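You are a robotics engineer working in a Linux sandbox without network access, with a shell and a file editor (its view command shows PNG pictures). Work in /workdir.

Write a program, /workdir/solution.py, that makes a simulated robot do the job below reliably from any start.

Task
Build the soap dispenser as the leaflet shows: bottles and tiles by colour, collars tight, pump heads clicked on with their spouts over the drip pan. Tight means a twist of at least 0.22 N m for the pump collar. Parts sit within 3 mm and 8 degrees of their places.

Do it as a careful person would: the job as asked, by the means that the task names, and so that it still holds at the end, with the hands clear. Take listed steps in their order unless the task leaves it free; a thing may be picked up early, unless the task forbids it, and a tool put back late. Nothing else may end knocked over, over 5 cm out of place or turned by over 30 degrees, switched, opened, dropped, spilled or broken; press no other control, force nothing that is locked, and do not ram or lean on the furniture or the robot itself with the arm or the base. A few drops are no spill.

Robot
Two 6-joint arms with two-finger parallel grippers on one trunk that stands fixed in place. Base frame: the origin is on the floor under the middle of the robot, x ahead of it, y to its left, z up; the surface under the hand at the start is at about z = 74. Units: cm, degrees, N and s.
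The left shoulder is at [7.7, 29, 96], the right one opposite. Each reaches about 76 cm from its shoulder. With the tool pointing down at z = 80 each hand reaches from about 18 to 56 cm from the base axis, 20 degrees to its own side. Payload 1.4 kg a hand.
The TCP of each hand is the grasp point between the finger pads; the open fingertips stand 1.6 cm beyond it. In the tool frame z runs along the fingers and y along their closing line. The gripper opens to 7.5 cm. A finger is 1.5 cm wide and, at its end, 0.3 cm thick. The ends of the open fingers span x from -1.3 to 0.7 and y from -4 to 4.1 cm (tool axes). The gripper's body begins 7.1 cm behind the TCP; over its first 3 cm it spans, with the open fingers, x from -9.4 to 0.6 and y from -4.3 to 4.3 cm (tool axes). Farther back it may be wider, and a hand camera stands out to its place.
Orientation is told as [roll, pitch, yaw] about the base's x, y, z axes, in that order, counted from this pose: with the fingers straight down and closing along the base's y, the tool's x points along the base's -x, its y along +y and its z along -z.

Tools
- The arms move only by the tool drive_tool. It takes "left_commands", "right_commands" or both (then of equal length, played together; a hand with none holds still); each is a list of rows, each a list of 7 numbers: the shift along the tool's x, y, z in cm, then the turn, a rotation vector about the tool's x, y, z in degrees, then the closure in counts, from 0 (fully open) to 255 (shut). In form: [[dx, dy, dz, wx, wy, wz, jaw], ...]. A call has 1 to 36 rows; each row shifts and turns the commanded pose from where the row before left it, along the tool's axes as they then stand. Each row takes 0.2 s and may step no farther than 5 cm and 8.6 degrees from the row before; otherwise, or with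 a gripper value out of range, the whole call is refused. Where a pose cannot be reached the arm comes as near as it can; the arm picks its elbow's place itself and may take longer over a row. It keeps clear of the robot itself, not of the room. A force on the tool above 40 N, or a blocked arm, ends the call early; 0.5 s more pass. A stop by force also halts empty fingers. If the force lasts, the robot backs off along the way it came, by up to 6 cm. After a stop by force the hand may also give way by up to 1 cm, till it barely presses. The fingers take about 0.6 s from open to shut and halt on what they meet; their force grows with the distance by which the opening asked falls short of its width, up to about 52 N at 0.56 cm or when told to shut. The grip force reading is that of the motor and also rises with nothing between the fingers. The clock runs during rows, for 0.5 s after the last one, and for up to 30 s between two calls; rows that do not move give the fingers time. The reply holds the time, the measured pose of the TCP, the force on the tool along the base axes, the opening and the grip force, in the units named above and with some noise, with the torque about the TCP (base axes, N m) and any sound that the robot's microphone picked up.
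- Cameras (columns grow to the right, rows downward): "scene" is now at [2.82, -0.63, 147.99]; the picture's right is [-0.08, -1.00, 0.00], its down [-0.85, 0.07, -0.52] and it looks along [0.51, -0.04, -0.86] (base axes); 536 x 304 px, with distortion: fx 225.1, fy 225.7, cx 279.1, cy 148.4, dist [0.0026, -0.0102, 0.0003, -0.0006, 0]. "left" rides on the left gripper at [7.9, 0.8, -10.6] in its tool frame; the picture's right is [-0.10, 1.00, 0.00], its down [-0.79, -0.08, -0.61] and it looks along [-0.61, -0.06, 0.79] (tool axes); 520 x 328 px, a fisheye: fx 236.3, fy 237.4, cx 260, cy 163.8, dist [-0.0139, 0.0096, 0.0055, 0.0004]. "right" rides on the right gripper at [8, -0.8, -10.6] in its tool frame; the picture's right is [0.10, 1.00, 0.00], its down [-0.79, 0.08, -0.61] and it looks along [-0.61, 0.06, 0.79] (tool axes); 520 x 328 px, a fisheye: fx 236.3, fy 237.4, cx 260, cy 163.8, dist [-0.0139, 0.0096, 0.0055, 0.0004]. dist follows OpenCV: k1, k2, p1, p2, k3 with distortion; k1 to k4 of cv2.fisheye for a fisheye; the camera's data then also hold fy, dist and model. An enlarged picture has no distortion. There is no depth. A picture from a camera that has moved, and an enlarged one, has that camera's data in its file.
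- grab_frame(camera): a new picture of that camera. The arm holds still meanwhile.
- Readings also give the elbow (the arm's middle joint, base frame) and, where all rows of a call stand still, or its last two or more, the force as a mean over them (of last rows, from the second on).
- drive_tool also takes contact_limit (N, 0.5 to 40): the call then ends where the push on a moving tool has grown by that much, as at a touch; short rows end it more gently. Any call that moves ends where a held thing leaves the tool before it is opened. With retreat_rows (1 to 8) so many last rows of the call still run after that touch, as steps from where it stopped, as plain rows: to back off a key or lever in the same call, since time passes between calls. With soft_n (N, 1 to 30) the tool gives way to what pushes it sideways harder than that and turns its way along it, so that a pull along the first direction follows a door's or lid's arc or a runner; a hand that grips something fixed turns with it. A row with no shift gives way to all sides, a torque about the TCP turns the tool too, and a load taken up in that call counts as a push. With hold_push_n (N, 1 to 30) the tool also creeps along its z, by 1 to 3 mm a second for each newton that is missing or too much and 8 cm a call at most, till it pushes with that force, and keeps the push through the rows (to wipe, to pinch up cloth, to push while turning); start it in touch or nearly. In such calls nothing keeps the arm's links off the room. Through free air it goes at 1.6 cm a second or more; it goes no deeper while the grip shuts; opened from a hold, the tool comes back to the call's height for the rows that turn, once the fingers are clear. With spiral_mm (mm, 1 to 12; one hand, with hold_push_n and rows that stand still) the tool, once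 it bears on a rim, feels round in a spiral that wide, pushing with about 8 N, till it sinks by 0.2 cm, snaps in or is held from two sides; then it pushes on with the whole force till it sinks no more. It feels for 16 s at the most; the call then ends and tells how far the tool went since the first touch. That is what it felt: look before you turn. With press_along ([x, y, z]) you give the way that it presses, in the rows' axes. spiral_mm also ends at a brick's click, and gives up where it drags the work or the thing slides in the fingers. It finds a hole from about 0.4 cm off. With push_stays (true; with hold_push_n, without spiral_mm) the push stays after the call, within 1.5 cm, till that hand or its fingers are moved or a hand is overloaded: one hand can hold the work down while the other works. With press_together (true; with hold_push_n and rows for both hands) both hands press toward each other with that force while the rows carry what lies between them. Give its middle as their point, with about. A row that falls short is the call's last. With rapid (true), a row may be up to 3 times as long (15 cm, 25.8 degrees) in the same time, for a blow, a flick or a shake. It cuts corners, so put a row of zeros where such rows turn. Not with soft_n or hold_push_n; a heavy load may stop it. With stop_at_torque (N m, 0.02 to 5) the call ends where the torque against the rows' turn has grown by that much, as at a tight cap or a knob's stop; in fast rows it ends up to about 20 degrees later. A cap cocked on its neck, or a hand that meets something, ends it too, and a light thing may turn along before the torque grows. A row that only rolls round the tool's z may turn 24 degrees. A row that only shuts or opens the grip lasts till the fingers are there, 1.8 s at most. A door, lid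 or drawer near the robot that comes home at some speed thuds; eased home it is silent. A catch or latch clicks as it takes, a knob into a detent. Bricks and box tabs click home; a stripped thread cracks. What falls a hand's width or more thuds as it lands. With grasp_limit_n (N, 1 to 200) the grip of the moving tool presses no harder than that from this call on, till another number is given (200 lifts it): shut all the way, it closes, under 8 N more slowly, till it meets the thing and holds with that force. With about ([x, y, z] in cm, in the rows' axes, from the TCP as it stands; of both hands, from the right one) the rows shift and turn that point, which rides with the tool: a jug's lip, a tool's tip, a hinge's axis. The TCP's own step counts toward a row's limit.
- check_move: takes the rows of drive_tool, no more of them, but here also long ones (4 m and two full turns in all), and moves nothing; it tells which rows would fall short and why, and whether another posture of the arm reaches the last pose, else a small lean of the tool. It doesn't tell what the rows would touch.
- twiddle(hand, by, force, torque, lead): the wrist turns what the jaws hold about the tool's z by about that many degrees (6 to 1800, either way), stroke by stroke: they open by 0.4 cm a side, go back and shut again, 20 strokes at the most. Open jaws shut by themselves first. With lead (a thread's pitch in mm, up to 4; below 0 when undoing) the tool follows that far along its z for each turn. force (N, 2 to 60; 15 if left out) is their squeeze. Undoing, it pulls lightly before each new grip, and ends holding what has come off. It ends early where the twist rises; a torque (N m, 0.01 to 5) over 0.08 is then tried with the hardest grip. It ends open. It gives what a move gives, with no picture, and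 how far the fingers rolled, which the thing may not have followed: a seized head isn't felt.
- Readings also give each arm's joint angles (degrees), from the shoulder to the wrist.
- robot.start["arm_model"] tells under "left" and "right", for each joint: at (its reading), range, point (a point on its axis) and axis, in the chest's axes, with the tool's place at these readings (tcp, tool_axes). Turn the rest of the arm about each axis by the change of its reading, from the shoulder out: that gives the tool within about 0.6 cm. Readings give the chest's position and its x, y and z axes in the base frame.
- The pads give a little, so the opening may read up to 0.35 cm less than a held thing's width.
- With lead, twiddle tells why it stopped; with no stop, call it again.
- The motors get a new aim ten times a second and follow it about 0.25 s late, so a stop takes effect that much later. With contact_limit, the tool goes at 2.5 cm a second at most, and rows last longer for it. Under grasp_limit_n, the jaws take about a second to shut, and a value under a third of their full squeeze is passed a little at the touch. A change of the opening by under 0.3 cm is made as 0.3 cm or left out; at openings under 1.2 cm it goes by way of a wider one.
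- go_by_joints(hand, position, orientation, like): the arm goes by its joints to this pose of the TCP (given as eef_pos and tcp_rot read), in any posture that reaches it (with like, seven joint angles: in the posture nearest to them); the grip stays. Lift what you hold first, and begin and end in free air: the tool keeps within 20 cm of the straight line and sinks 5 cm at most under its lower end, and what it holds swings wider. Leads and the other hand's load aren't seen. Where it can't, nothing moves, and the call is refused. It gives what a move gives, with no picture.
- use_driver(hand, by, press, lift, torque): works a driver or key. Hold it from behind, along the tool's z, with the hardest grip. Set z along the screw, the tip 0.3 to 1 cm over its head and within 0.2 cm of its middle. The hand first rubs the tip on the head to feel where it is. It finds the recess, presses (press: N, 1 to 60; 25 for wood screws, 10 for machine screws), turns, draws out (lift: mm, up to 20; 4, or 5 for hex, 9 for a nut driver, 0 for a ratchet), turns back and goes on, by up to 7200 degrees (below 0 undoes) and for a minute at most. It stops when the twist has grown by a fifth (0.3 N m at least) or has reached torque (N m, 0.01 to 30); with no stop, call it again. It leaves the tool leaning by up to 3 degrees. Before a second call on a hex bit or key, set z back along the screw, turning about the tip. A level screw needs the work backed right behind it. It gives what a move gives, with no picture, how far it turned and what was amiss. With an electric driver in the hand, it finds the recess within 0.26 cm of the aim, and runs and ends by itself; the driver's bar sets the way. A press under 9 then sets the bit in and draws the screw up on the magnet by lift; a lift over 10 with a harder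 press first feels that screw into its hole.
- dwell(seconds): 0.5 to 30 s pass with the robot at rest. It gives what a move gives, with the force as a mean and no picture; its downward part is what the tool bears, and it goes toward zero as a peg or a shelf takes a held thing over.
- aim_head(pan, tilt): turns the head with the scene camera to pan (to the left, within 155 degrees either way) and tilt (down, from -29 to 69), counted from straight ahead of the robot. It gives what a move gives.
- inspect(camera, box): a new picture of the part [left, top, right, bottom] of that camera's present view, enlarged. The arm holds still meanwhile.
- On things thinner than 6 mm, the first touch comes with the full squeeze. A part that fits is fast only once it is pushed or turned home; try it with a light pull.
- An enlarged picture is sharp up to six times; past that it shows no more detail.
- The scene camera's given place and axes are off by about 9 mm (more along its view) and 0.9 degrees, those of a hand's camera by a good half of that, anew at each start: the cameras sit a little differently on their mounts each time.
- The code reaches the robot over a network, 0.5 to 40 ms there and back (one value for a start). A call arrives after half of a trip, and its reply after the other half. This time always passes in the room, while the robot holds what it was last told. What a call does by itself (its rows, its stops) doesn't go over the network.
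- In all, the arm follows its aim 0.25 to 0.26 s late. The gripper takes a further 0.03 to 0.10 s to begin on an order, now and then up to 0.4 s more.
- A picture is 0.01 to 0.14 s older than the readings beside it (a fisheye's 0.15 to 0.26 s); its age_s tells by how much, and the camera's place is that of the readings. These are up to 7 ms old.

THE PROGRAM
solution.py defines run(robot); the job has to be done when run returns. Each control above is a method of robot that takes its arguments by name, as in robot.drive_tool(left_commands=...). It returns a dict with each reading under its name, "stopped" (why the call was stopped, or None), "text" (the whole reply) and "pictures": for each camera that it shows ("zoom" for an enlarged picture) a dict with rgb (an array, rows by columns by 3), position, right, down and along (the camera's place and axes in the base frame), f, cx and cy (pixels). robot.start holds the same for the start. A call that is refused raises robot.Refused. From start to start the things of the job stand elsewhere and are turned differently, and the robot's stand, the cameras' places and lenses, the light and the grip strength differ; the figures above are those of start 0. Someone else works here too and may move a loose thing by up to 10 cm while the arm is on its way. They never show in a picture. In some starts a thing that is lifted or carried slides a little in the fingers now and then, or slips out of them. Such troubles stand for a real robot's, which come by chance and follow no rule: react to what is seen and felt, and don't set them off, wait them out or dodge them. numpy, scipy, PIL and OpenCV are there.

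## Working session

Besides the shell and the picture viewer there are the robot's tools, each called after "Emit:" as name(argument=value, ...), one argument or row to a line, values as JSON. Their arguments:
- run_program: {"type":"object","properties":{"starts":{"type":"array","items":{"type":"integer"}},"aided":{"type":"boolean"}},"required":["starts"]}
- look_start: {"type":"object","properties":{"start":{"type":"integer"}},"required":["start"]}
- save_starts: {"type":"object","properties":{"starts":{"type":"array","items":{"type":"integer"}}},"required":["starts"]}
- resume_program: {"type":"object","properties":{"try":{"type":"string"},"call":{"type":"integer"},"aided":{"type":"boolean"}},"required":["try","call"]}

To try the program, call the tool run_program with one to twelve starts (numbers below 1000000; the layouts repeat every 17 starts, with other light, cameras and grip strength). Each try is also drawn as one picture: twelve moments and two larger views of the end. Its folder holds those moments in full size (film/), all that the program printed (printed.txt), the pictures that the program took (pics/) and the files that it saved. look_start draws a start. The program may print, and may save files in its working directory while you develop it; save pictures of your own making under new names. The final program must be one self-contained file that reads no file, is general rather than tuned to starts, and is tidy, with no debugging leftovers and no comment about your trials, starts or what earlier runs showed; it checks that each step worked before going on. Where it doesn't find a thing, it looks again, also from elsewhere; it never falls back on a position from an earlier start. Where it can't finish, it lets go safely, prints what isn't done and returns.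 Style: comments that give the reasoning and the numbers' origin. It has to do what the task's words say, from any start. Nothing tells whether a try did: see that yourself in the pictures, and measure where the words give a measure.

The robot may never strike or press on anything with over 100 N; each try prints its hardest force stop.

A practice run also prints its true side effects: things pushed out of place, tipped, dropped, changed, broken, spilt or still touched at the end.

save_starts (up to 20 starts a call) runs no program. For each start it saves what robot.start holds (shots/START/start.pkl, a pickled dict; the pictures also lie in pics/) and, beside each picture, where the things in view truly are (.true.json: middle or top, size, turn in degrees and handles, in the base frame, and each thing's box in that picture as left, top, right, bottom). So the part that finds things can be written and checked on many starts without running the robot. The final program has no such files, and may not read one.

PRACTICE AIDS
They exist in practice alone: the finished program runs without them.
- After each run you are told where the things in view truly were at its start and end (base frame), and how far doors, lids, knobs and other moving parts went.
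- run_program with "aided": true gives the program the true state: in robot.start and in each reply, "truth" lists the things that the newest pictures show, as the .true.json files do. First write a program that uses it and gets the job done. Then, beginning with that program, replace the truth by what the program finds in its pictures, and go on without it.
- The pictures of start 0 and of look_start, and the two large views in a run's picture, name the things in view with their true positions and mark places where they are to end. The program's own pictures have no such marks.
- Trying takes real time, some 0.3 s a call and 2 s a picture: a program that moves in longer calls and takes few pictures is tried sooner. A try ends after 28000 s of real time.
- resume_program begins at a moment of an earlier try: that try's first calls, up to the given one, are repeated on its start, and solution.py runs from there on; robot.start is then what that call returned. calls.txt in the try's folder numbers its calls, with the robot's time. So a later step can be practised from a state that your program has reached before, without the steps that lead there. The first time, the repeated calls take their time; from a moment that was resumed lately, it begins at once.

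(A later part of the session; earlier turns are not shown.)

```bash
cd /workdir && cat src/build.py
```

```text
# ----------------------------------------------------------------------------
# The job
# ----------------------------------------------------------------------------

# Heights over the top of a bottle's neck, as felt and seen: the collar's underside where its thread
# begins and when it is home, and the underside of a head that has clicked on.
COLLAR_LOOSE, COLLAR_HOME, HEAD_HOME = -0.8, -1.5, 2.05
THREAD_PITCH = 0.25
# The task asks for 0.22 N m. The joints' friction blurs the reading by about 0.1, and the pads
# slip on the collar at 0.6 and more, without harm to the thread.
TIGHT = 0.38


def height_of(hand, goal):
    """How far the held part is over goal."""
    return offset(hand.pose @ hand.hold, goal)[2]


class Seat:
    """The place of a part in the finished dispenser."""

    def __init__(self, kind, colour, T):
        self.kind, self.colour, self.T = kind, colour, T
        self.name = f'{colour} {kind.name}' if colour else kind.name
        self.part, self.done = None, False

    def suits(self, part):
        return part.kind is self.kind and part.colour in (None, self.colour) and not part.built


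class Job(Workplace):
    def __init__(self, robot):
        super().__init__(robot)
        self.seats = []

    def prepare(self):
        self.find_kit()
        neck = BASE_TOP + BOTTLE_TOP
        for kind, x, z in ((TILES, SLOT_X, BASE_TOP), (PANS, PAN_X, BASE_TOP), (BOTTLES, 0, BASE_TOP),
                           (YOKES, 0, BASE_TOP + SHOULDER), (INSERTS, 0, neck), (COLLARS, 0, neck + COLLAR_LOOSE),
                           (HEADS, 0, neck + HEAD_HOME)):  # the leaflet's order
            for colour, y in [(None, 0)] if kind in (PANS, YOKES) else zip(self.order, SOCKET_Y):
                self.seats.append(Seat(kind, colour, self.kit @ pose((x, y, z))))
        for hand in self.hands[::-1]:
            self.take_bearings(hand)
        # What is tall has to be known before the hands go down between the things.
        self.search_by_hand(lambda: all(p.T is not None for p in self.parts if p.kind in (BOTTLES, INSERTS)))

    def build(self):
        for kind in dict.fromkeys(seat.kind for seat in self.seats if not seat.done):
            if kind is BOTTLES:
                self.make_room()
            # A bottle that lies or leans comes last, when there is room round it.
            for seat in sorted((s for s in self.seats if s.kind is kind and not s.done), key=lambda s: any(
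                    s.suits(p) and p.colour and (p.T is None or lean_of(p.T) > 8) for p in self.parts)):
                troubles = []
                while not seat.done:
                    checkpoint(self, seat.name)  #DBG
                    try:
                        self.fill(seat)
                    except Trouble as why:
                        print(f'{seat.name}: {why}')
                        note('TROUBLE', seat.name, why)  #DBG
                        self.recover()
                        troubles.append(str(why))
                        if len(troubles) == 10 or troubles.count(str(why)) == 4:
                            return

    def make_room(self):
        """Moves those small parts into the open that the rising dispenser would shut in."""
        coming = [(s.kind.shapes[s.colour if s.kind is BOTTLES else None], s.T) for s in self.seats
                  if s.kind in (BOTTLES, YOKES, INSERTS, COLLARS)]

        def effort(part, T):
            return min((self.rate_grasps(hand, part, T, self.bodies(part) + coming) + part.kind.reluctance).min()
                       for hand in self.hands)

        for part in self.parts:
            if part.kind in (COLLARS, HEADS) and part.T is not None and effort(part, part.T) > 8:
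                plans = [self.plan(part, *place) for place in self.free_places(part, 30) if effort(part, place[0]) < 3]
                note('ROOM', part.name, part.T[:3, 3], effort(part, part.T), [p and round(p.cost) for p in plans])  #DBG
                if any(plans):
                    plan = min(filter(None, plans), key=lambda plan: plan.cost)
                    plan.final = False
                    try:
                        self.pick(part, plan)
                        self.put(plan)
                    except Trouble as why:
                        print(f'{part.name}: {why}')
                        self.recover()

    def fill(self, seat):
        """Brings a part to the seat and fastens it."""
        for _ in range(5):
            if seat.part is None:
                part, plan = self.choose(seat)
                note('=====', seat.name, plan.hand.name, 'final', plan.final, 'tilts', tilt_of(part.T @ plan.grasp), tilt_of(plan.goal @ plan.grasp), 'cost', plan.cost, plan.goal[:3, 3])  #DBG
                self.pick(part, plan)
                self.put(plan)
                if plan.final:
                    seat.part, part.built = part, True
        if seat.part is None:
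            raise Trouble('it was set down again and again on its way')
        if seat.kind is COLLARS:
            self.tighten(seat)
        if seat.kind is HEADS:
            self.straighten(seat)
        seat.done = True

    def choose(self, seat):
        """The part for the seat that is easiest to bring there, and the plan for it."""
        parts = [p for p in self.parts if seat.suits(p)]
        if all(p.T is None for p in parts) or any(p.T is None and p.last is not None for p in parts):
            self.search(lambda: any(p.T is not None for p in parts))
        parts = [p for p in parts if p.T is not None]
        if not parts:
            raise Trouble('it is nowhere to be seen')
        best = None
        for count in (0, 30, 90, 250):
            for part in parts:
                if part.kind is INSERTS:  # it cannot stand, but it can wait in another bottle
                    stops = [(s.T, INSERTS.entry) for s in self.seats if count and s.kind is INSERTS and s is not seat
                             and not any(p.T is not None and apart(p.T, s.T)[0] < 1 for p in self.parts if p.kind is INSERTS)]
                else:
                    stops = []
                plan = self.plan(part, seat.T, part.kind.entry, stops + self.free_places(part, count))
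                if plan and (best is None or plan.cost < best[1].cost):
                    best = part, plan
            if best and (count or best[1].cost < 18):
                return best
        for part in parts:  # seen from afar, it may not lie quite as it seemed
            hand = self.hands[int(part.T[1, 3] < 0)]
            if self.hover(hand, apply(part.T, part.middle), 10, 0):
                self.find_again(hand, part)
        raise Trouble('no hand can take it there')

    def find_again(self, hand, part, close=False):
        """Measures a loose part that was last seen from afar, or close by. If it is gone, it counts as lost."""
        loose = (0.3, 2, 2) if part.fallen or part.kind is INSERTS else leeway(self.kit, part.solids, part.T)
        spreads = [0.5, 0.5, *loose, 4], [1.2, 1.2, *loose, 12]
        if close:
            spreads = [0.12, 0.12, *np.add(loose, (0.08, 0, 0)) / (1.5, 3, 3), 1.5], [0.5, 0.5, *loose, 5]
        if not self.measure(hand, part, *spreads):
            part.last, part.T = part.T, None
            raise Trouble(f'the {part.name} is not where it was')

    def recover(self):
        """Empties the hands and gets them clear, so that a step can begin anew."""
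        for hand in self.hands:
            part = hand.held
            try:
                if part and hand.width > 0.45 * hand.gripped:
                    self.put(self.way_back, tries=1)
            except Trouble as why:
                print(f'{part.name}: {why}')
            if hand.held:
                part.last, part.T, part.fallen = hand.pose @ hand.hold, None, True
                hand.held = None
            if hand.jaw > counts(hand.width):
                hand.set_jaws(hand.width + 1)
            try:
                hand.lift(max(0.0, min(4, TABLE_TOP + 22 - hand.pose[2, 3])))
            except Trouble:
                pass

    # -- taking and placing

    def pick(self, part, plan):
        self.grip(part, plan)
        if not plan.hand.lift(part.draw + 2):
            raise Trouble(f'the {part.name} does not come free')

    def grip(self, part, plan):
        hand = plan.hand
        self.use(hand)
        hand.jaw = counts(plan.width + 1.6)
        self.travel(hand, up(4) @ part.T @ plan.grasp)
        for n in range(5):
            self.find_again(hand, part, close=n > 0)
            miss = apply(hand.pose, PAD) - apply(part.T @ plan.grasp, PAD)
            note('pick miss', miss, apart(hand.pose, part.T @ plan.grasp)[1])  #DBG
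            if np.linalg.norm(miss) < 0.15 + 0.05 * n and apart(hand.pose, part.T @ plan.grasp)[1] < 1.5 + n:
                break
            # The fingers only go down round the part from right above it.
            hand.approach(up(3 * (np.linalg.norm(miss[:2]) > 1)) @ part.T @ plan.grasp)
        else:
            raise Trouble(f'the hand does not settle at the {part.name}')
        hold = inv(hand.pose) @ part.T
        hold[1, 3] -= apply(hold, apply(plan.grasp, PAD))[1]  # the fingers centre what they take
        hand.set_jaws(0, grasp_limit_n=part.kind.squeeze)
        if not plan.width - 0.45 < hand.width < plan.width + 0.3:
            raise Trouble(f'the fingers shut to {hand.width} cm on the {part.name}')
        self.way_back = Plan(hand, plan.grasp, plan.width, part.T, part.T, part.draw - 0.5, False, 0)
        hand.held, hand.hold, hand.grip, hand.gripped = part, hold, hold, hand.width

    def check_hold(self, hand, learn=True, margin=0.2):
        """Looks at the held part and what is round it; gives the part's pose in the room.

        One view fixes a small part's turn less well than its pose before the grip did, so that
        pose counts unless the part fits better by margin after a slide between the pads."""
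        part = hand.held
        views = self.survey(hand, apply(hand.pose @ hand.hold, part.middle), part.size, learn)
        T = views[0].T @ inv(hand.mount)
        roll = np.r_[0, 0, 0, hand.grip[:3, 2]]  # what is round can also roll between the pads
        firm, slid = (self.fit(hand, part, views, T @ hand.grip, T @ pose(PAD), spread(s) + np.outer(roll, roll) * a ** 2)
                      for s, a in (([0.07, 0.04, 0.07, 0.4, 0.6, 0.4], 1), ([0.5, 0.06, 0.6, 1, 8, 1], 6)))
        if slid.support > 0.5 and slid.score > firm.score + margin:
            note('SLID', slid.delta)  #DBG
            hand.grip = hand.hold = inv(T) @ slid.motion @ T @ hand.grip
        elif firm.support > 0.42:
            hand.hold = inv(T) @ firm.motion @ T @ hand.grip
        part.T = T @ hand.hold
        return part.T

    def align(self, hand, goal, within, margin):
        """Brings the held part to goal by sight."""
        for n in range(4):
            hand.approach(goal @ inv(hand.hold))
            miss = offset(self.check_hold(hand, margin=margin), goal)
            note('align', miss)  #DBG
            reach = np.linalg.norm(miss[:2]) + 0.5 * abs(np.radians(miss[5])) * hand.held.keyed
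            if reach < within + 0.03 * n and np.abs(miss[3:5]).max() < 1 + 0.3 * n:
                break

    def put(self, plan, tries=3):
        """Sets the held part into its place, lets go and sees that it sits."""
        hand, goal = plan.hand, plan.held_at
        part = hand.held
        fitted = plan.entry > 0.3  # else it is only set down
        self.travel(hand, up(plan.entry + 2) @ goal @ inv(hand.hold))
        self.check_hold(hand)
        hand.heard = ''
        for attempt in range(tries):
            self.align(hand, shove(attempt) @ up(plan.entry + 0.4) @ goal, 0.08 if fitted else 0.3, (0.2, 0.04)[attempt % 2])
            told(self, hand, goal)  #DBG
            caught = part.kind.caught if fitted else 0.8
            # A collar that has come near its thread is caught by it, and would lift the bottle.
            if self.lower(hand, goal, caught) or part.kind is COLLARS and height_of(hand, goal) < 0.6:
                break
            note('BLOCKED', attempt)  #DBG
            told(self, hand, goal)  #DBG
            if attempt + 1 == tries and not plan.final:
                break
            hand.lift(plan.entry + 1 - height_of(hand, goal))
        else:
            raise Trouble('it does not go in')
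        if part.kind is HEADS and plan.final:
            self.click(hand, goal)
        self.release(hand, plan.width)
        part.T = goal = plan.goal
        if part.kind in (COLLARS, HEADS) and plan.final:  # these are looked at as they are fastened
            return
        found = self.measure(hand, part, [0.1, 0.1, 0.15, 1, 1, 1.5], [0.5, 0.5, 0.7, 6, 6, 8])
        miss = offset(part.T, goal)
        note('RESULT', part.name, found, miss)  #DBG
        told(self, hand, goal)  #DBG
        if not found:
            part.last, part.T, part.fallen = goal, None, True
            raise Trouble('it is not to be seen where it was put')
        if plan.final:
            # The task allows 3 mm and 8 degrees; a part that has gone home is well within that.
            if np.linalg.norm(miss[:2]) > 0.3 or miss[2] > 0.25 or np.linalg.norm(miss[3:5]) > 4 or abs(miss[5]) > 5 and part.kind.turns is not ROUND:
                raise Trouble('it does not sit right')
            part.T = goal

    def lower(self, hand, goal, caught):
        """Lowers the held part until it bears on something; tells whether that is less than caught over goal.

        Friction makes the force reading too rough for this. The arm gives by 1 cm for about 14 N,
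        so how far it trails its command tells the push, and short steps keep that under 15 N."""
        free, top, searches = hand.lag, height_of(hand, goal), 0
        for _ in range(40):
            height = height_of(hand, goal)
            left = height - hand.lag + free + 0.3
            if hand.lag - free > 0.45 and height > caught:
                searches += 1
                if searches > 3 or not self.feel_round(hand, free + 0.35):
                    break
            elif hand.lag - free > 0.45 or left < 0.05:
                break
            else:
                hand.lift(-min(left, 1.0 if 2.3 < height < top - 0.7 else 0.45), 0.5, still=1)
        note('felt', offset(hand.pose @ hand.hold, goal), 'searches', searches)  #DBG
        return height_of(hand, goal) < caught

    def feel_round(self, hand, lag):
        """Slides the held part over the rim that it bears on, in a widening spiral, till it sinks."""
        if MODE[0] % 2:  #DBG
            return builtin(hand)  #DBG
        level, middle = hand.pose[2, 3], hand.poses(hand.aimed)
        middle[2, 3] = level - lag
        # Friction holds the part back by 1 to 3 mm, so the command circles that much wider than it does.
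        for arc in np.linspace(0, 1, 40).reshape(-1, 4):
            radius, angle = 0.15 + 0.5 * arc, 10 * np.pi * arc
            shifts = np.c_[radius * np.cos(angle), radius * np.sin(angle), -0.2 * arc]
            hand.drive(hand.solve(np.array([pose(s) @ middle for s in shifts]), np.tile(hand.joints, (4, 1)))[0])
            if hand.pose[2, 3] < level - 0.17:
                middle[:2, 3] = hand.pose[:2, 3]
                hand.move(middle)
                note('SANK', arc[-1])  #DBG
                return True
        return False

    def click(self, hand, goal):
        """Presses the held head down its stem until it snaps on. That takes 25 N at the most."""
        for _ in range(9):
            note('click', hand.force[2], height_of(hand, goal), hand.heard)  #DBG
            if 'snap' in hand.heard or 'click' in hand.heard or hand.force[2] > 31:
                break
            hand.lift(-0.3, 0.3)
        # The arm is eased again: pulling would lift the bottle, and pushing would make it jump.
        hand.lift(max(0.0, hand.lag - 0.2), 0.4)

    def release(self, hand, width):
        hand.held = None
        hand.set_jaws(width + 0.8)
        hand.lift(4)

    def straighten(self, seat):
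        """Sees that the head's spout points over the pan, and turns it there if it does not."""
        part = seat.part
        hand = min(self.hands, key=lambda hand: apart(hand.pose, seat.T)[0])
        for _ in range(4):
            part.built = False  # it is not a landmark while it is in doubt
            found = self.measure(hand, part, [0.06, 0.06, 0.1, 1.2, 1.2, 8], [0.1, 0.1, 0.5, 2, 2, 15])
            miss = offset(part.T, seat.T)
            note('RESULT head', found, miss)  #DBG
            told(self, hand, seat.T)  #DBG
            if not found or miss[2] > 0.5:
                seat.part, part.last, part.T, part.fallen = None, part.T, part.T if found else None, True
                raise Trouble('it has not clicked on')
            if abs(miss[5]) < 4:
                break
            part.T = seat.T @ spin(miss[5])
            plan = self.plan(part, seat.T, 0)
            if plan is None:
                break
            hand = plan.hand
            self.grip(part, plan)
            hand.turn(hand.poses(hand.aimed), -offset(part.T, seat.T)[5], still=3, stop_at_torque=0.3)
            self.release(hand, plan.width)
        part.T, part.built = seat.T, True
        if abs(miss[5]) > 7:
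            raise Trouble('its spout does not point over the pan')

    # -- the collars

    def strokes(self, seat):
        """The hand, its pose on the collar and the yaws from there through which it can best turn it."""
        best, yaws = None, np.arange(-130, 131, 10)
        for hand, tilt in itertools.product(self.hands, (0, 10, 20, 28, 35, 42, 48, 54)):
            grip = seat.T[:3, 3] + (0, 0, 1.45 + COLLAR_HOME - COLLAR_LOOSE)
            poses = np.array([tool(grip, yaw, tilt) @ pose(-PAD) for yaw in yaws])
            costs = self.rate(hand, poses, 4.3, 4, self.bodies(seat.part))
            for first, steps in itertools.product(range(len(yaws)), range(3, 13)):
                if first + steps < len(yaws):
                    cost = costs[first:first + steps + 1].max() + 60 / steps + (apart(hand.pose, poses[first])[0] > 15)
                    if np.isfinite(cost) and (best is None or cost < best[0]):
                        best = cost, hand, poses[first + steps // 2], -10 * (steps // 2), 10 * (steps - steps // 2)
        if best is None:
            raise Trouble('no hand can turn it')
        note('STROKES', best[0], best[1].name, tilt_of(best[2]), yaw_of(best[2] @ pose(R=DOWN)), best[3:])  #DBG
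        return best[1:]

    def tighten(self, seat):
        """Screws the collar down clockwise, stroke by stroke, until it is tight."""
        part = seat.part
        hand, T, end, start = self.strokes(seat)
        self.use(hand)
        hand.jaw = counts(4.2)
        self.travel(hand, up(4) @ T)
        part.built = False  # it is not a landmark while it moves
        if not self.measure(hand, part, [0.05, 0.05, 0.3, 1, 1, 0.1], [0.2, 0.2, 0.6, 5, 5, 0.1]):
            seat.part, part.last, part.T, part.fallen = None, part.T, None, True
            raise Trouble('the collar is not on its bottle')
        # How far it stands above its home; the hand goes down with it.
        above = np.clip(part.T[2, 3] - seat.T[2, 3] + COLLAR_LOOSE - COLLAR_HOME, 0, COLLAR_LOOSE - COLLAR_HOME)
        hand.approach(up(above) @ T)
        for angle in (end, start):  # a look at either end teaches the arm's errors along the stroke
            hand.turn(T, angle, -above, still=2)
            self.survey(hand, apply(part.T, part.middle), part.size)
        turned, friction, tight = 0, [], False
        while not tight and turned < 2200:
            hand.turn(T, start, -above, still=0)
            hand.set_jaws(0, grasp_limit_n=200 if above < 0.2 else 35)
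            if not 2.9 < hand.width < 3.6:
                raise Trouble(f'the fingers shut to {hand.width} cm on the collar')
            # 2.5 mm of lead press the thread together with 3 or 4 N, and keep the bottle down.
            whole = hand.turn(T, end, 0.25 - above, still=2, stop_at_torque=0.15)
            angle = yaw_of(hand.pose @ inv(T))
            turned += start - angle
            above = max(0.0, above - THREAD_PITCH * (start - angle) / 360)
            if whole:
                friction.append(hand.torque[2])
            elif angle - end > 22:
                tight = self.pull_tight(hand, T, angle, np.median(friction or [0.05]))
            note('stroke', turned, above, whole, hand.torque, tight)  #DBG
            hand.set_jaws(4.2)
        hand.lift(4)
        part.T = up(COLLAR_HOME - COLLAR_LOOSE) @ seat.T
        home = part.T
        found = self.measure(hand, part, [0.05, 0.05, 0.3, 1, 1, 0.1], [0.2, 0.2, 0.6, 5, 5, 0.1])
        note('RESULT collar', found, offset(part.T, home), turned)  #DBG
        told(self, hand, home)  #DBG
        if not tight or found and offset(part.T, home)[2] > 0.3:
            raise Trouble('the collar does not come tight')
        part.T, part.built = home, True

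    def pull_tight(self, hand, T, angle, friction):
        """Turns on in small steps, each of which adds about 0.1 N m once the collar is home."""
        hand.set_jaws(0, grasp_limit_n=200)
        sink, most = (T - hand.poses(hand.aimed))[2, 3] + 0.1, 0
        for _ in range(8):
            angle -= 2.5
            hand.turn(T, angle, sink, still=3)
            most = max(most, hand.torque[2] - friction)
            if most > TIGHT:
                break
        hand.turn(T, angle + 2.5, sink, still=2)  # unwinds the arm, so that it does not spring when the fingers open
        return most > TIGHT - 0.06

    def finish(self):
        """Gets the hands clear and says what is left."""
        try:
            self.park(*self.hands)
        except Trouble as why:
            print(why)
        left = [seat.name for seat in self.seats if not seat.done]
        print('The dispenser is built.' if self.seats and not left else 'Not done: ' + (', '.join(left) or 'everything'))


def run(robot):
    robot = Counted(robot)  #DBG
    job = Job(robot)
    try:
        job.prepare()
        job.build()
    except Trouble as why:
        print(why)
    job.finish()
```

```bash
cd /workdir && cat src/geo.py src/hand.py
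```

```text
import itertools
import math

import cv2
import numpy as np
from scipy.spatial import ConvexHull


# ----------------------------------------------------------------------------
# Poses (4 x 4 matrices; cm and degrees) and the arm's joints
# ----------------------------------------------------------------------------

DOWN = np.diag([-1.0, 1.0, -1.0])  # the tool's axes at roll, pitch and yaw 0


def rot(vector):
    """Rotation matrix of a rotation vector."""
    return cv2.Rodrigues(np.radians(np.asarray(vector, float)).reshape(3, 1))[0]


def rotvec(R):
    """Rotation vector of a rotation matrix (or of a stack of them)."""
    w = np.stack([R[..., 2, 1] - R[..., 1, 2], R[..., 0, 2] - R[..., 2, 0], R[..., 1, 0] - R[..., 0, 1]], -1)
    sine = np.linalg.norm(w, axis=-1) + 1e-12
    return w * (np.degrees(np.arctan2(sine, np.trace(R, axis1=-2, axis2=-1) - 1)) / sine)[..., None]


def rpy(roll, pitch, yaw):
    return rot([0, 0, yaw]) @ rot([0, pitch, 0]) @ rot([roll, 0, 0])


def pose(p=(0, 0, 0), R=None):
    T = np.eye(4)
    T[:3, 3] = p
    if R is not None:
        T[:3, :3] = R
    return T


def twist(delta):
    """The pose of a shift and a rotation vector, given as six numbers."""
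    return pose(delta[:3], rot(delta[3:]))


def untwist(T):
    return np.concatenate([T[..., :3, 3], rotvec(T[..., :3, :3])], -1)


def lever(arm):
    """Turns a small motion about one point into the same motion about a point arm farther on."""
    A = np.eye(6)
    A[:3, 3:] = np.radians(np.cross(np.eye(3), arm)).T
    return A


def spin(yaw):
    return pose(R=rot([0, 0, yaw]))


def up(height):
    return pose((0, 0, height))


inv = np.linalg.inv


def apply(T, points):
    return np.asarray(points, float) @ T[:3, :3].T + T[:3, 3]


def tool(p, yaw=0.0, tilt=0.0):
    """A tool pose with a level closing line; tilt swings the fingers from down toward ahead."""
    return pose(p, rpy(0, -tilt, yaw) @ DOWN)


def between(A, B, share):
    """The pose that share of the way from A to B."""
    return pose(A[:3, 3] + share * (B[:3, 3] - A[:3, 3]),
                A[:3, :3] @ rot(share * rotvec(A[:3, :3].T @ B[:3, :3])))


def apart(A, B):
    """Distance and angle between two poses."""
    return np.linalg.norm(A[:3, 3] - B[:3, 3]), np.linalg.norm(rotvec(A[:3, :3].T @ B[:3, :3]))


def offset(T, goal):
    """The shift and the turn, in the base's axes, by which T misses goal."""
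    return np.r_[T[:3, 3] - goal[:3, 3], rotvec(T[:3, :3] @ goal[:3, :3].T)]


def yaw_of(T):
    return math.degrees(math.atan2(T[1, 0] - T[0, 1], T[0, 0] + T[1, 1]))


def lean_of(T):
    return math.degrees(math.acos(min(1.0, T[2, 2])))


class Chain:
    """The six joints of an arm. Every method takes one posture or a stack of them."""
    JOINTS = [0, 1, 3, 4, 5, 6]  # the third of the seven readings is a joint that this arm lacks

    def __init__(self, model, chest):
        at, self.range, point, axis = (np.array(model[key], float)[self.JOINTS]
                                       for key in ('at', 'range', 'point', 'axis'))
        self.at, self.point = at, apply(chest, point)
        self.axis = axis @ chest[:3, :3].T / np.linalg.norm(axis, axis=1)[:, None]
        self.skew = np.array([np.cross(np.eye(3), a) for a in self.axis])
        u, _, vt = np.linalg.svd(np.array(model['tool_axes'], float).T)
        self.home = chest @ pose(model['tcp'], u @ vt)

    def frames(self, q):
        """The tool's pose, a point on each joint's axis, and those axes."""
        angles = np.radians(q - self.at)[..., None, None]
        turns = np.eye(3) + np.sin(angles) * self.skew + (1 - np.cos(angles)) * (self.skew @ self.skew)
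        links = np.zeros((*turns.shape[:-2], 4, 4))
        links[..., :3, :3], links[..., 3, 3] = turns, 1
        links[..., :3, 3] = self.point - (turns @ self.point[..., None])[..., 0]
        for j in range(1, 6):
            links[..., j, :, :] = links[..., j - 1, :, :] @ links[..., j, :, :]
        points, axes = ((links[..., :3, :3] @ v[..., None])[..., 0] for v in (self.point, self.axis))
        return links[..., 5, :, :] @ self.home, points + links[..., :3, 3], axes

    def fk(self, q):
        return self.frames(q)[0]

    def jacobian(self, q):
        """The tool's pose, and its shift and turn (base axes) per degree of each joint."""
        T, points, axes = self.frames(q)
        shifts = np.radians(np.cross(axes, T[..., None, :3, 3] - points))
        return T, np.concatenate([shifts, axes], -1).swapaxes(-1, -2)

    def ik(self, T, q=None, steps=25):
        """The posture that reaches T (from q, or from a middling one), and by how much it misses."""
        if q is None:
            q = np.broadcast_to([0, 40, 70, 40, 90, 0.0], (*T.shape[:-2], 6)).copy()
            q[..., 0] = -np.degrees(np.arctan2(T[..., 1, 3] - self.point[0, 1], T[..., 0, 3] - self.point[0, 0]))
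            yaw = np.degrees(np.arctan2(-T[..., 0, 1], T[..., 1, 1]))
            q[..., 5] = np.clip((q[..., 0] + yaw + 180) % 360 - 180, -110, 110)
        weight = np.array([1, 1, 1, 0.3, 0.3, 0.3])  # a degree counts as 3 mm
        for _ in range(steps):
            F, J = self.jacobian(q)
            e = weight * np.concatenate([T[..., :3, 3] - F[..., :3, 3],
                                         rotvec(T[..., :3, :3] @ F[..., :3, :3].swapaxes(-1, -2))], -1)
            miss = np.linalg.norm(e, axis=-1)
            if miss.max() < 1e-3:
                break
            Jt = J.swapaxes(-1, -2) * weight
            dq = np.linalg.solve(Jt @ Jt.swapaxes(-1, -2) + 2e-4 * np.eye(6), Jt @ e[..., None])[..., 0]
            dq *= np.minimum(1, 20 / (np.abs(dq).max(-1, keepdims=True) + 1e-9))
            q = np.clip(q + dq, *self.range.T)
        return q, miss


# ----------------------------------------------------------------------------
# One arm with its gripper and camera
# ----------------------------------------------------------------------------

class Trouble(Exception):
    """A step did not go as meant."""


class Slipped(Trouble):
    """A part has left the fingers."""


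# The readings miss the hand's true pose by up to a centimetre and several degrees. A Kalman filter
# learns the causes from what the hand's camera sees. Its state, six numbers each: the joints' zero
# errors, their sag under the arm's weight, half their play, a rest that changes from place to place
# (all in degrees), and the pose of the arm's foot in the frame in which the kit was first seen.
ZERO, SAG, PLAY, REST, FOOT = (slice(6 * k, 6 * k + 6) for k in range(5))
USUAL_ERRORS = np.r_[np.zeros(6), 0, -0.3, -0.3, -1.1, -2.6, 0, 0.2, 0.12, 0.12, 0.12, 0.22, 0.38, np.zeros(12)]
REST_SPREAD = np.array([0.17, 0.17, 0.22, 0.35, 0.35, 0.4])
ERROR_SPREAD = np.r_[0.8, 0.8, 1.2, 2.2, 2.5, 3.2, 0.01, 1, 1, 0.6, 1.3, 0.01,
                     0.1, 0.08, 0.08, 0.08, 0.12, 0.2, REST_SPREAD, 1.1, 1.2, 0.4, 0.2, 0.2, 0.8]
FULL_OPENING = 7.5


def counts(opening):
    return int(round(255 * (1 - min(opening / FULL_OPENING, 1))))


class Hand:
    def __init__(self, robot, name):
        start = robot.start
        self.robot, self.name, self.side = robot, name, 1 if name == 'left' else -1
        self.chain = Chain(start['arm_model'][name],
                           pose(start['chest position'], np.array(start['chest axes']).T))
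        self.errors, self.cov = USUAL_ERRORS.copy(), spread(ERROR_SPREAD)
        self.motors = np.array(start[name + '_joint angles'], float)[Chain.JOINTS]
        self.slack = np.zeros(6)  # where each joint stands in its play, from -1 to 1
        self.jaw, self.heard = 0, ''
        # While it holds a part: that part, its pose in the tool's frame as gripped and as last
        # seen, and the opening that it was gripped at.
        self.held = self.grip = self.hold = self.gripped = None
        self.take(start)
        self.aim, self.lead = self.motors, self.slack  # the same two, as last commanded
        self.mount = inv(self.reading) @ View(start['pictures'][name]).T

    # -- where the hand is

    def take(self, reply, by_way_of=()):
        """Takes in the readings after a move that went through the given motor angles."""
        self.reply = reply
        self.reading = pose(reply[self.name + '_eef_pos'], rpy(*reply[self.name + '_tcp_rot']) @ DOWN)
        self.width = reply[self.name + '_width']
        self.force = np.array(reply.get(self.name + '_mean force', reply[self.name + '_contact_force']))
        self.torque = np.array(reply[self.name + '_moment'])
        self.heard += str(reply.get('heard', ''))
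        before = self.motors
        now = self.chain.ik(self.reading, np.array(reply[self.name + '_joint angles'], float)[Chain.JOINTS])[0]
        for q in (*by_way_of, now):
            self.slack = np.clip(self.slack + (q - self.motors) / self.play, -1, 1)
            self.motors = q
        # The rest fades over some 25 degrees of joint travel; a little of it is new at each move.
        fade = np.ones(len(self.errors))
        fade[REST] = math.exp(-0.015 - np.linalg.norm(now - before) / 25)
        self.errors *= fade
        self.cov = self.cov * np.outer(fade, fade) + np.diag((1 - fade ** 2) * ERROR_SPREAD ** 2)

    @property
    def play(self):
        return np.maximum(self.errors[PLAY], 0.02)

    def levers(self, q):
        """The leverage of the hand's weight on each joint, as a share of the most it can be."""
        T, points, axes = self.chain.frames(q)
        weight = (T @ [-4.4, 0, -12, 1])[..., None, :3]
        weight = weight + np.array([0.5, 0.5, 0.5, 0, 0, 0])[:, None] * (points[..., 3:4, :] - weight)
        return np.cross(axes, weight - points)[..., 2] / [30, 30, 25, 10, 10, 5]

    def bias(self, q):
        return self.errors[ZERO] + self.errors[REST] + self.errors[SAG] * self.levers(q)

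    @property
    def joints(self):
        """The joints' true angles."""
        return self.motors + self.bias(self.motors) - self.play * self.slack

    @property
    def aimed(self):
        """The joints' true angles if they followed their command exactly."""
        return self.aim + self.bias(self.aim) - self.play * self.lead

    def poses(self, joints):
        return twist(self.errors[FOOT]) @ self.chain.fk(joints)

    @property
    def pose(self):
        return self.poses(self.joints)

    @property
    def lag(self):
        """How much higher the tool is than it was told to be."""
        return (self.pose - self.poses(self.aimed))[2, 3]

    def solve(self, T, near=None):
        """Joint angles for true poses, and how much room they leave (below 0: out of reach).

        Room is the least distance from a joint's stop. The elbow is straight at about 14 degrees,
        where the hand cannot be steered outward; it counts as stopped at 22, and at 146, past
        which the robot refuses to fold it."""
        q, miss = self.chain.ik(inv(twist(self.errors[FOOT])) @ T, near)
        motors = q - self.bias(q)
        low, high = self.chain.range.T.copy()
        low[2], high[2] = 22, 146
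        return q, np.where(miss < 0.02, np.minimum(motors - low, high - motors).min(-1), -1 - miss)

    def points(self, width):
        """Points all over the hand at that opening (tool frame), to keep off other things."""
        return np.vstack([finger_skin(width), BODY_SKIN, apply(self.mount, CAMERA.points)])

    def bodies(self, T):
        """The gripper as bodies, for the tool at T."""
        return [(finger, T @ pose((0, side * self.width / 2, 0))) for side, finger in zip((1, -1), FINGERS)
                ] + [(PALM, T)]

    # -- moving

    def drive(self, path, still=1, trim=0.0, **options):
        """Drives through the true joint angles of path, a row each, then stands for some rows.

        Each joint is led across its play where it turns round. The robot makes up for most of
        its last miss by itself; trim is a further share of it, for moves in free air."""
        for first in range(0, max(len(path), 1), 30):
            stretch = path[first:first + 30]
            joints, slack, motors = self.aimed, self.lead, []
            origin = self.aim + trim * np.clip(self.motors - self.aim, -0.6, 0.6) * (len(stretch) > 0)
            for q in stretch:
                moves = np.abs(q - joints) > np.where((q - joints) * slack > 0, 0, 0.04)
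                joints, slack = np.where(moves, q, joints), np.where(moves, np.sign(q - joints), slack)
                motors.append(joints - self.bias(joints - self.errors[ZERO]) + self.play * slack)
            stations = self.chain.fk(np.array([origin, *motors]))
            steps = [*untwist(inv(stations[:-1]) @ stations[1:])]
            steps += [np.zeros(6)] * (still if first + 30 >= len(path) else 0)
            try:
                reply = self.robot.drive_tool(**{self.name + '_commands': [
                    [*map(float, step), self.jaw] for step in steps]}, **options)
            except self.robot.Refused as why:
                raise Trouble(f'a move was refused ({why})')
            whole = not reply['stopped'] and not any('as far as the arm can' in key for key in reply)
            self.take(reply, motors[:-1] if whole else ())
            self.aim, self.lead = ([origin, *motors][-1], slack) if whole else (self.motors, self.slack)
            trace(self, stations[-1], len(steps), options)  #DBG
            if self.held and self.width < 0.45 * self.gripped:
                raise Slipped(f'the {self.held.name} slipped out of the fingers')
            if not whole:
                return False
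        return True

    def line(self, T, pace=2.5):
        """Joint angles along the straight way to T, about pace cm or twice as many degrees apart."""
        start = self.poses(self.aimed)
        distance, angle = apart(start, T)
        count = max(1, math.ceil(max(distance, angle / 2) / pace))
        path, room = self.solve(np.array([between(start, T, k / count) for k in range(1, count + 1)]),
                                np.tile(self.joints, (count, 1)))
        if room.min() < -1.5:
            raise Trouble('a pose is out of reach')
        return path

    def move(self, T, pace=2.5, **options):
        return self.drive(self.line(T, pace), **options)

    def lift(self, height, pace=1.0, still=2, **options):
        """Moves straight up (or down) from where the hand is aimed."""
        return self.move(up(height) @ self.poses(self.aimed), pace, still=still, **options)

    def turn(self, T, angle, sink=0.0, **options):
        """Turns about the upright through the tool's pads at T by angle, and ends sink lower than T."""
        axis = pose(apply(T, PAD))
        start = self.poses(self.aimed)
        first, drop = yaw_of(start @ inv(T)), (T - start)[2, 3]
        first += 360 * round((angle - first) / 360)
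        shares = np.linspace(0, 1, int(abs(angle - first) / 7) + 2)[1:]
        poses = [up(-drop - min(4 * share, 1) * (sink - drop)) @ axis @ spin(first + share * (angle - first)) @ inv(axis) @ T
                 for share in shares]
        path = [self.joints]
        for goal in poses:
            path.append(self.solve(goal, path[-1])[0])
        return self.drive(path[1:], **options)

    def approach(self, T):
        """Comes down to T from 1.2 cm above with a run-up in every joint, so that friction and
        play always stand the same way, and as they will on the way farther down."""
        path = self.line(up(1.2) @ T)
        down = self.solve(np.array([up(h) @ T for h in (1.2, 0.7, 0.3, 0)]), np.tile(path[-1], (4, 1)))[0]
        travel = down[0] - down[-1]
        run_up = np.maximum([0.6, 0.6, 0.6, 0.8, 1.0, 1.5] - np.abs(travel), 0) * np.where(travel > -0.02, 1, -1)
        if not self.drive([*path[:-1], *(down + np.outer([1, 0.5, 0.15, 0], run_up))], still=2, trim=0.15):
            raise Trouble('the arm was stopped: ' + str(self.reply['stopped']))

    def set_jaws(self, opening, **options):
        self.jaw = counts(opening)
        self.drive([], still=2, **options)

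    # -- looking

    def look(self, at=None, size=0.0):
        """A picture, and an enlarged one of the ball of that size round the point at."""
        T = self.pose @ self.mount
        views = [View(self.robot.grab_frame(camera=self.name)['pictures'][self.name], T)]
        if at is not None:
            middle = views[0].project(at)
            half = np.clip(views[0].focal[0] * size / np.linalg.norm(at - T[:3, 3]), 45, 130)
            low = np.clip(middle - half, 0, views[0].size - 2 * half)
            box = [*map(float, low), *map(float, low + 2 * half)]
            views.append(View(self.robot.inspect(camera=self.name, box=box)['pictures']['zoom'], T))
        return views

    def calibrate(self):
        """Finds where the camera sits on the hand from the fingers' outlines at two openings."""
        views, bodies = [], []
        for opening in (2.0, 6.0):
            self.set_jaws(opening)
            self.drive([], still=2)
            views.append(self.look(apply(self.pose, (0, 0, -1)), 4.4)[1])
            bodies.append(self.bodies(np.eye(4)))
        # The task gives the camera's error as some 5 mm and half a degree.
        cov = spread([0.5, 0.5, 0.5, 0.35, 0.35, 0.35])
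        for view, fingers in [*zip(views, bodies)]:
            view.T = self.mount
            fit = Fit([view], fingers, [], self.mount, cov)
            note('calibrate', self.name, fit.delta, fit.support, fit=fit)  #DBG
            if fit.support > 0.5:
                self.mount, cov = inv(fit.motion) @ self.mount, fit.cov + spread([0.01] * 6)

    def effects(self):
        """How each of the errors shifts and turns the tool (base axes)."""
        T, J = self.chain.jacobian(self.joints)
        return np.hstack([J, J * self.levers(self.motors), -J * self.slack, J, lever(T[:3, 3])])

    def doubt(self, point):
        """The covariance of the hand's pose, as a motion about that point."""
        H = lever(point - self.pose[:3, 3]) @ self.effects()
        return H @ self.cov @ H.T

    def locate(self, views, known, others, learn=True):
        """Finds the tool's true pose from the known bodies in the views, and sets the views right.

        Under a load the arm gives in ways that say nothing of its errors: then learn is False."""
        T, H = self.pose, self.effects()
        for more in (0 if learn else 2, 12):  # a second try allows for a larger error
            cov = self.cov.copy()
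            cov[REST, REST] += more * spread(REST_SPREAD)
            prior = H @ cov @ H.T + spread([0.01] * 3 + [0.04] * 3)
            fit = self.sight = Fit(views, known, others, pose(T[:3, 3]), prior)
            note('locate', self.name, -fit.delta, 'sd', np.sqrt(np.diag(prior))[:3], np.sqrt(np.diag(fit.cov))[:3], round(fit.support, 2), fit.count, fit=fit)  #DBG
            if fit.support > 0.6:
                break
        if fit.support < 0.45 or fit.count < 25:
            return None
        T = inv(fit.motion) @ T
        if learn:
            gain = cov @ H.T @ inv(prior)
            self.errors -= gain @ fit.delta
            self.cov = cov - gain @ (prior - fit.cov) @ gain.T
            self.errors[FOOT] = untwist(T @ inv(self.chain.fk(self.joints)))  # what the linear step left
        for view in views:
            view.T = T @ self.mount
        return T
```

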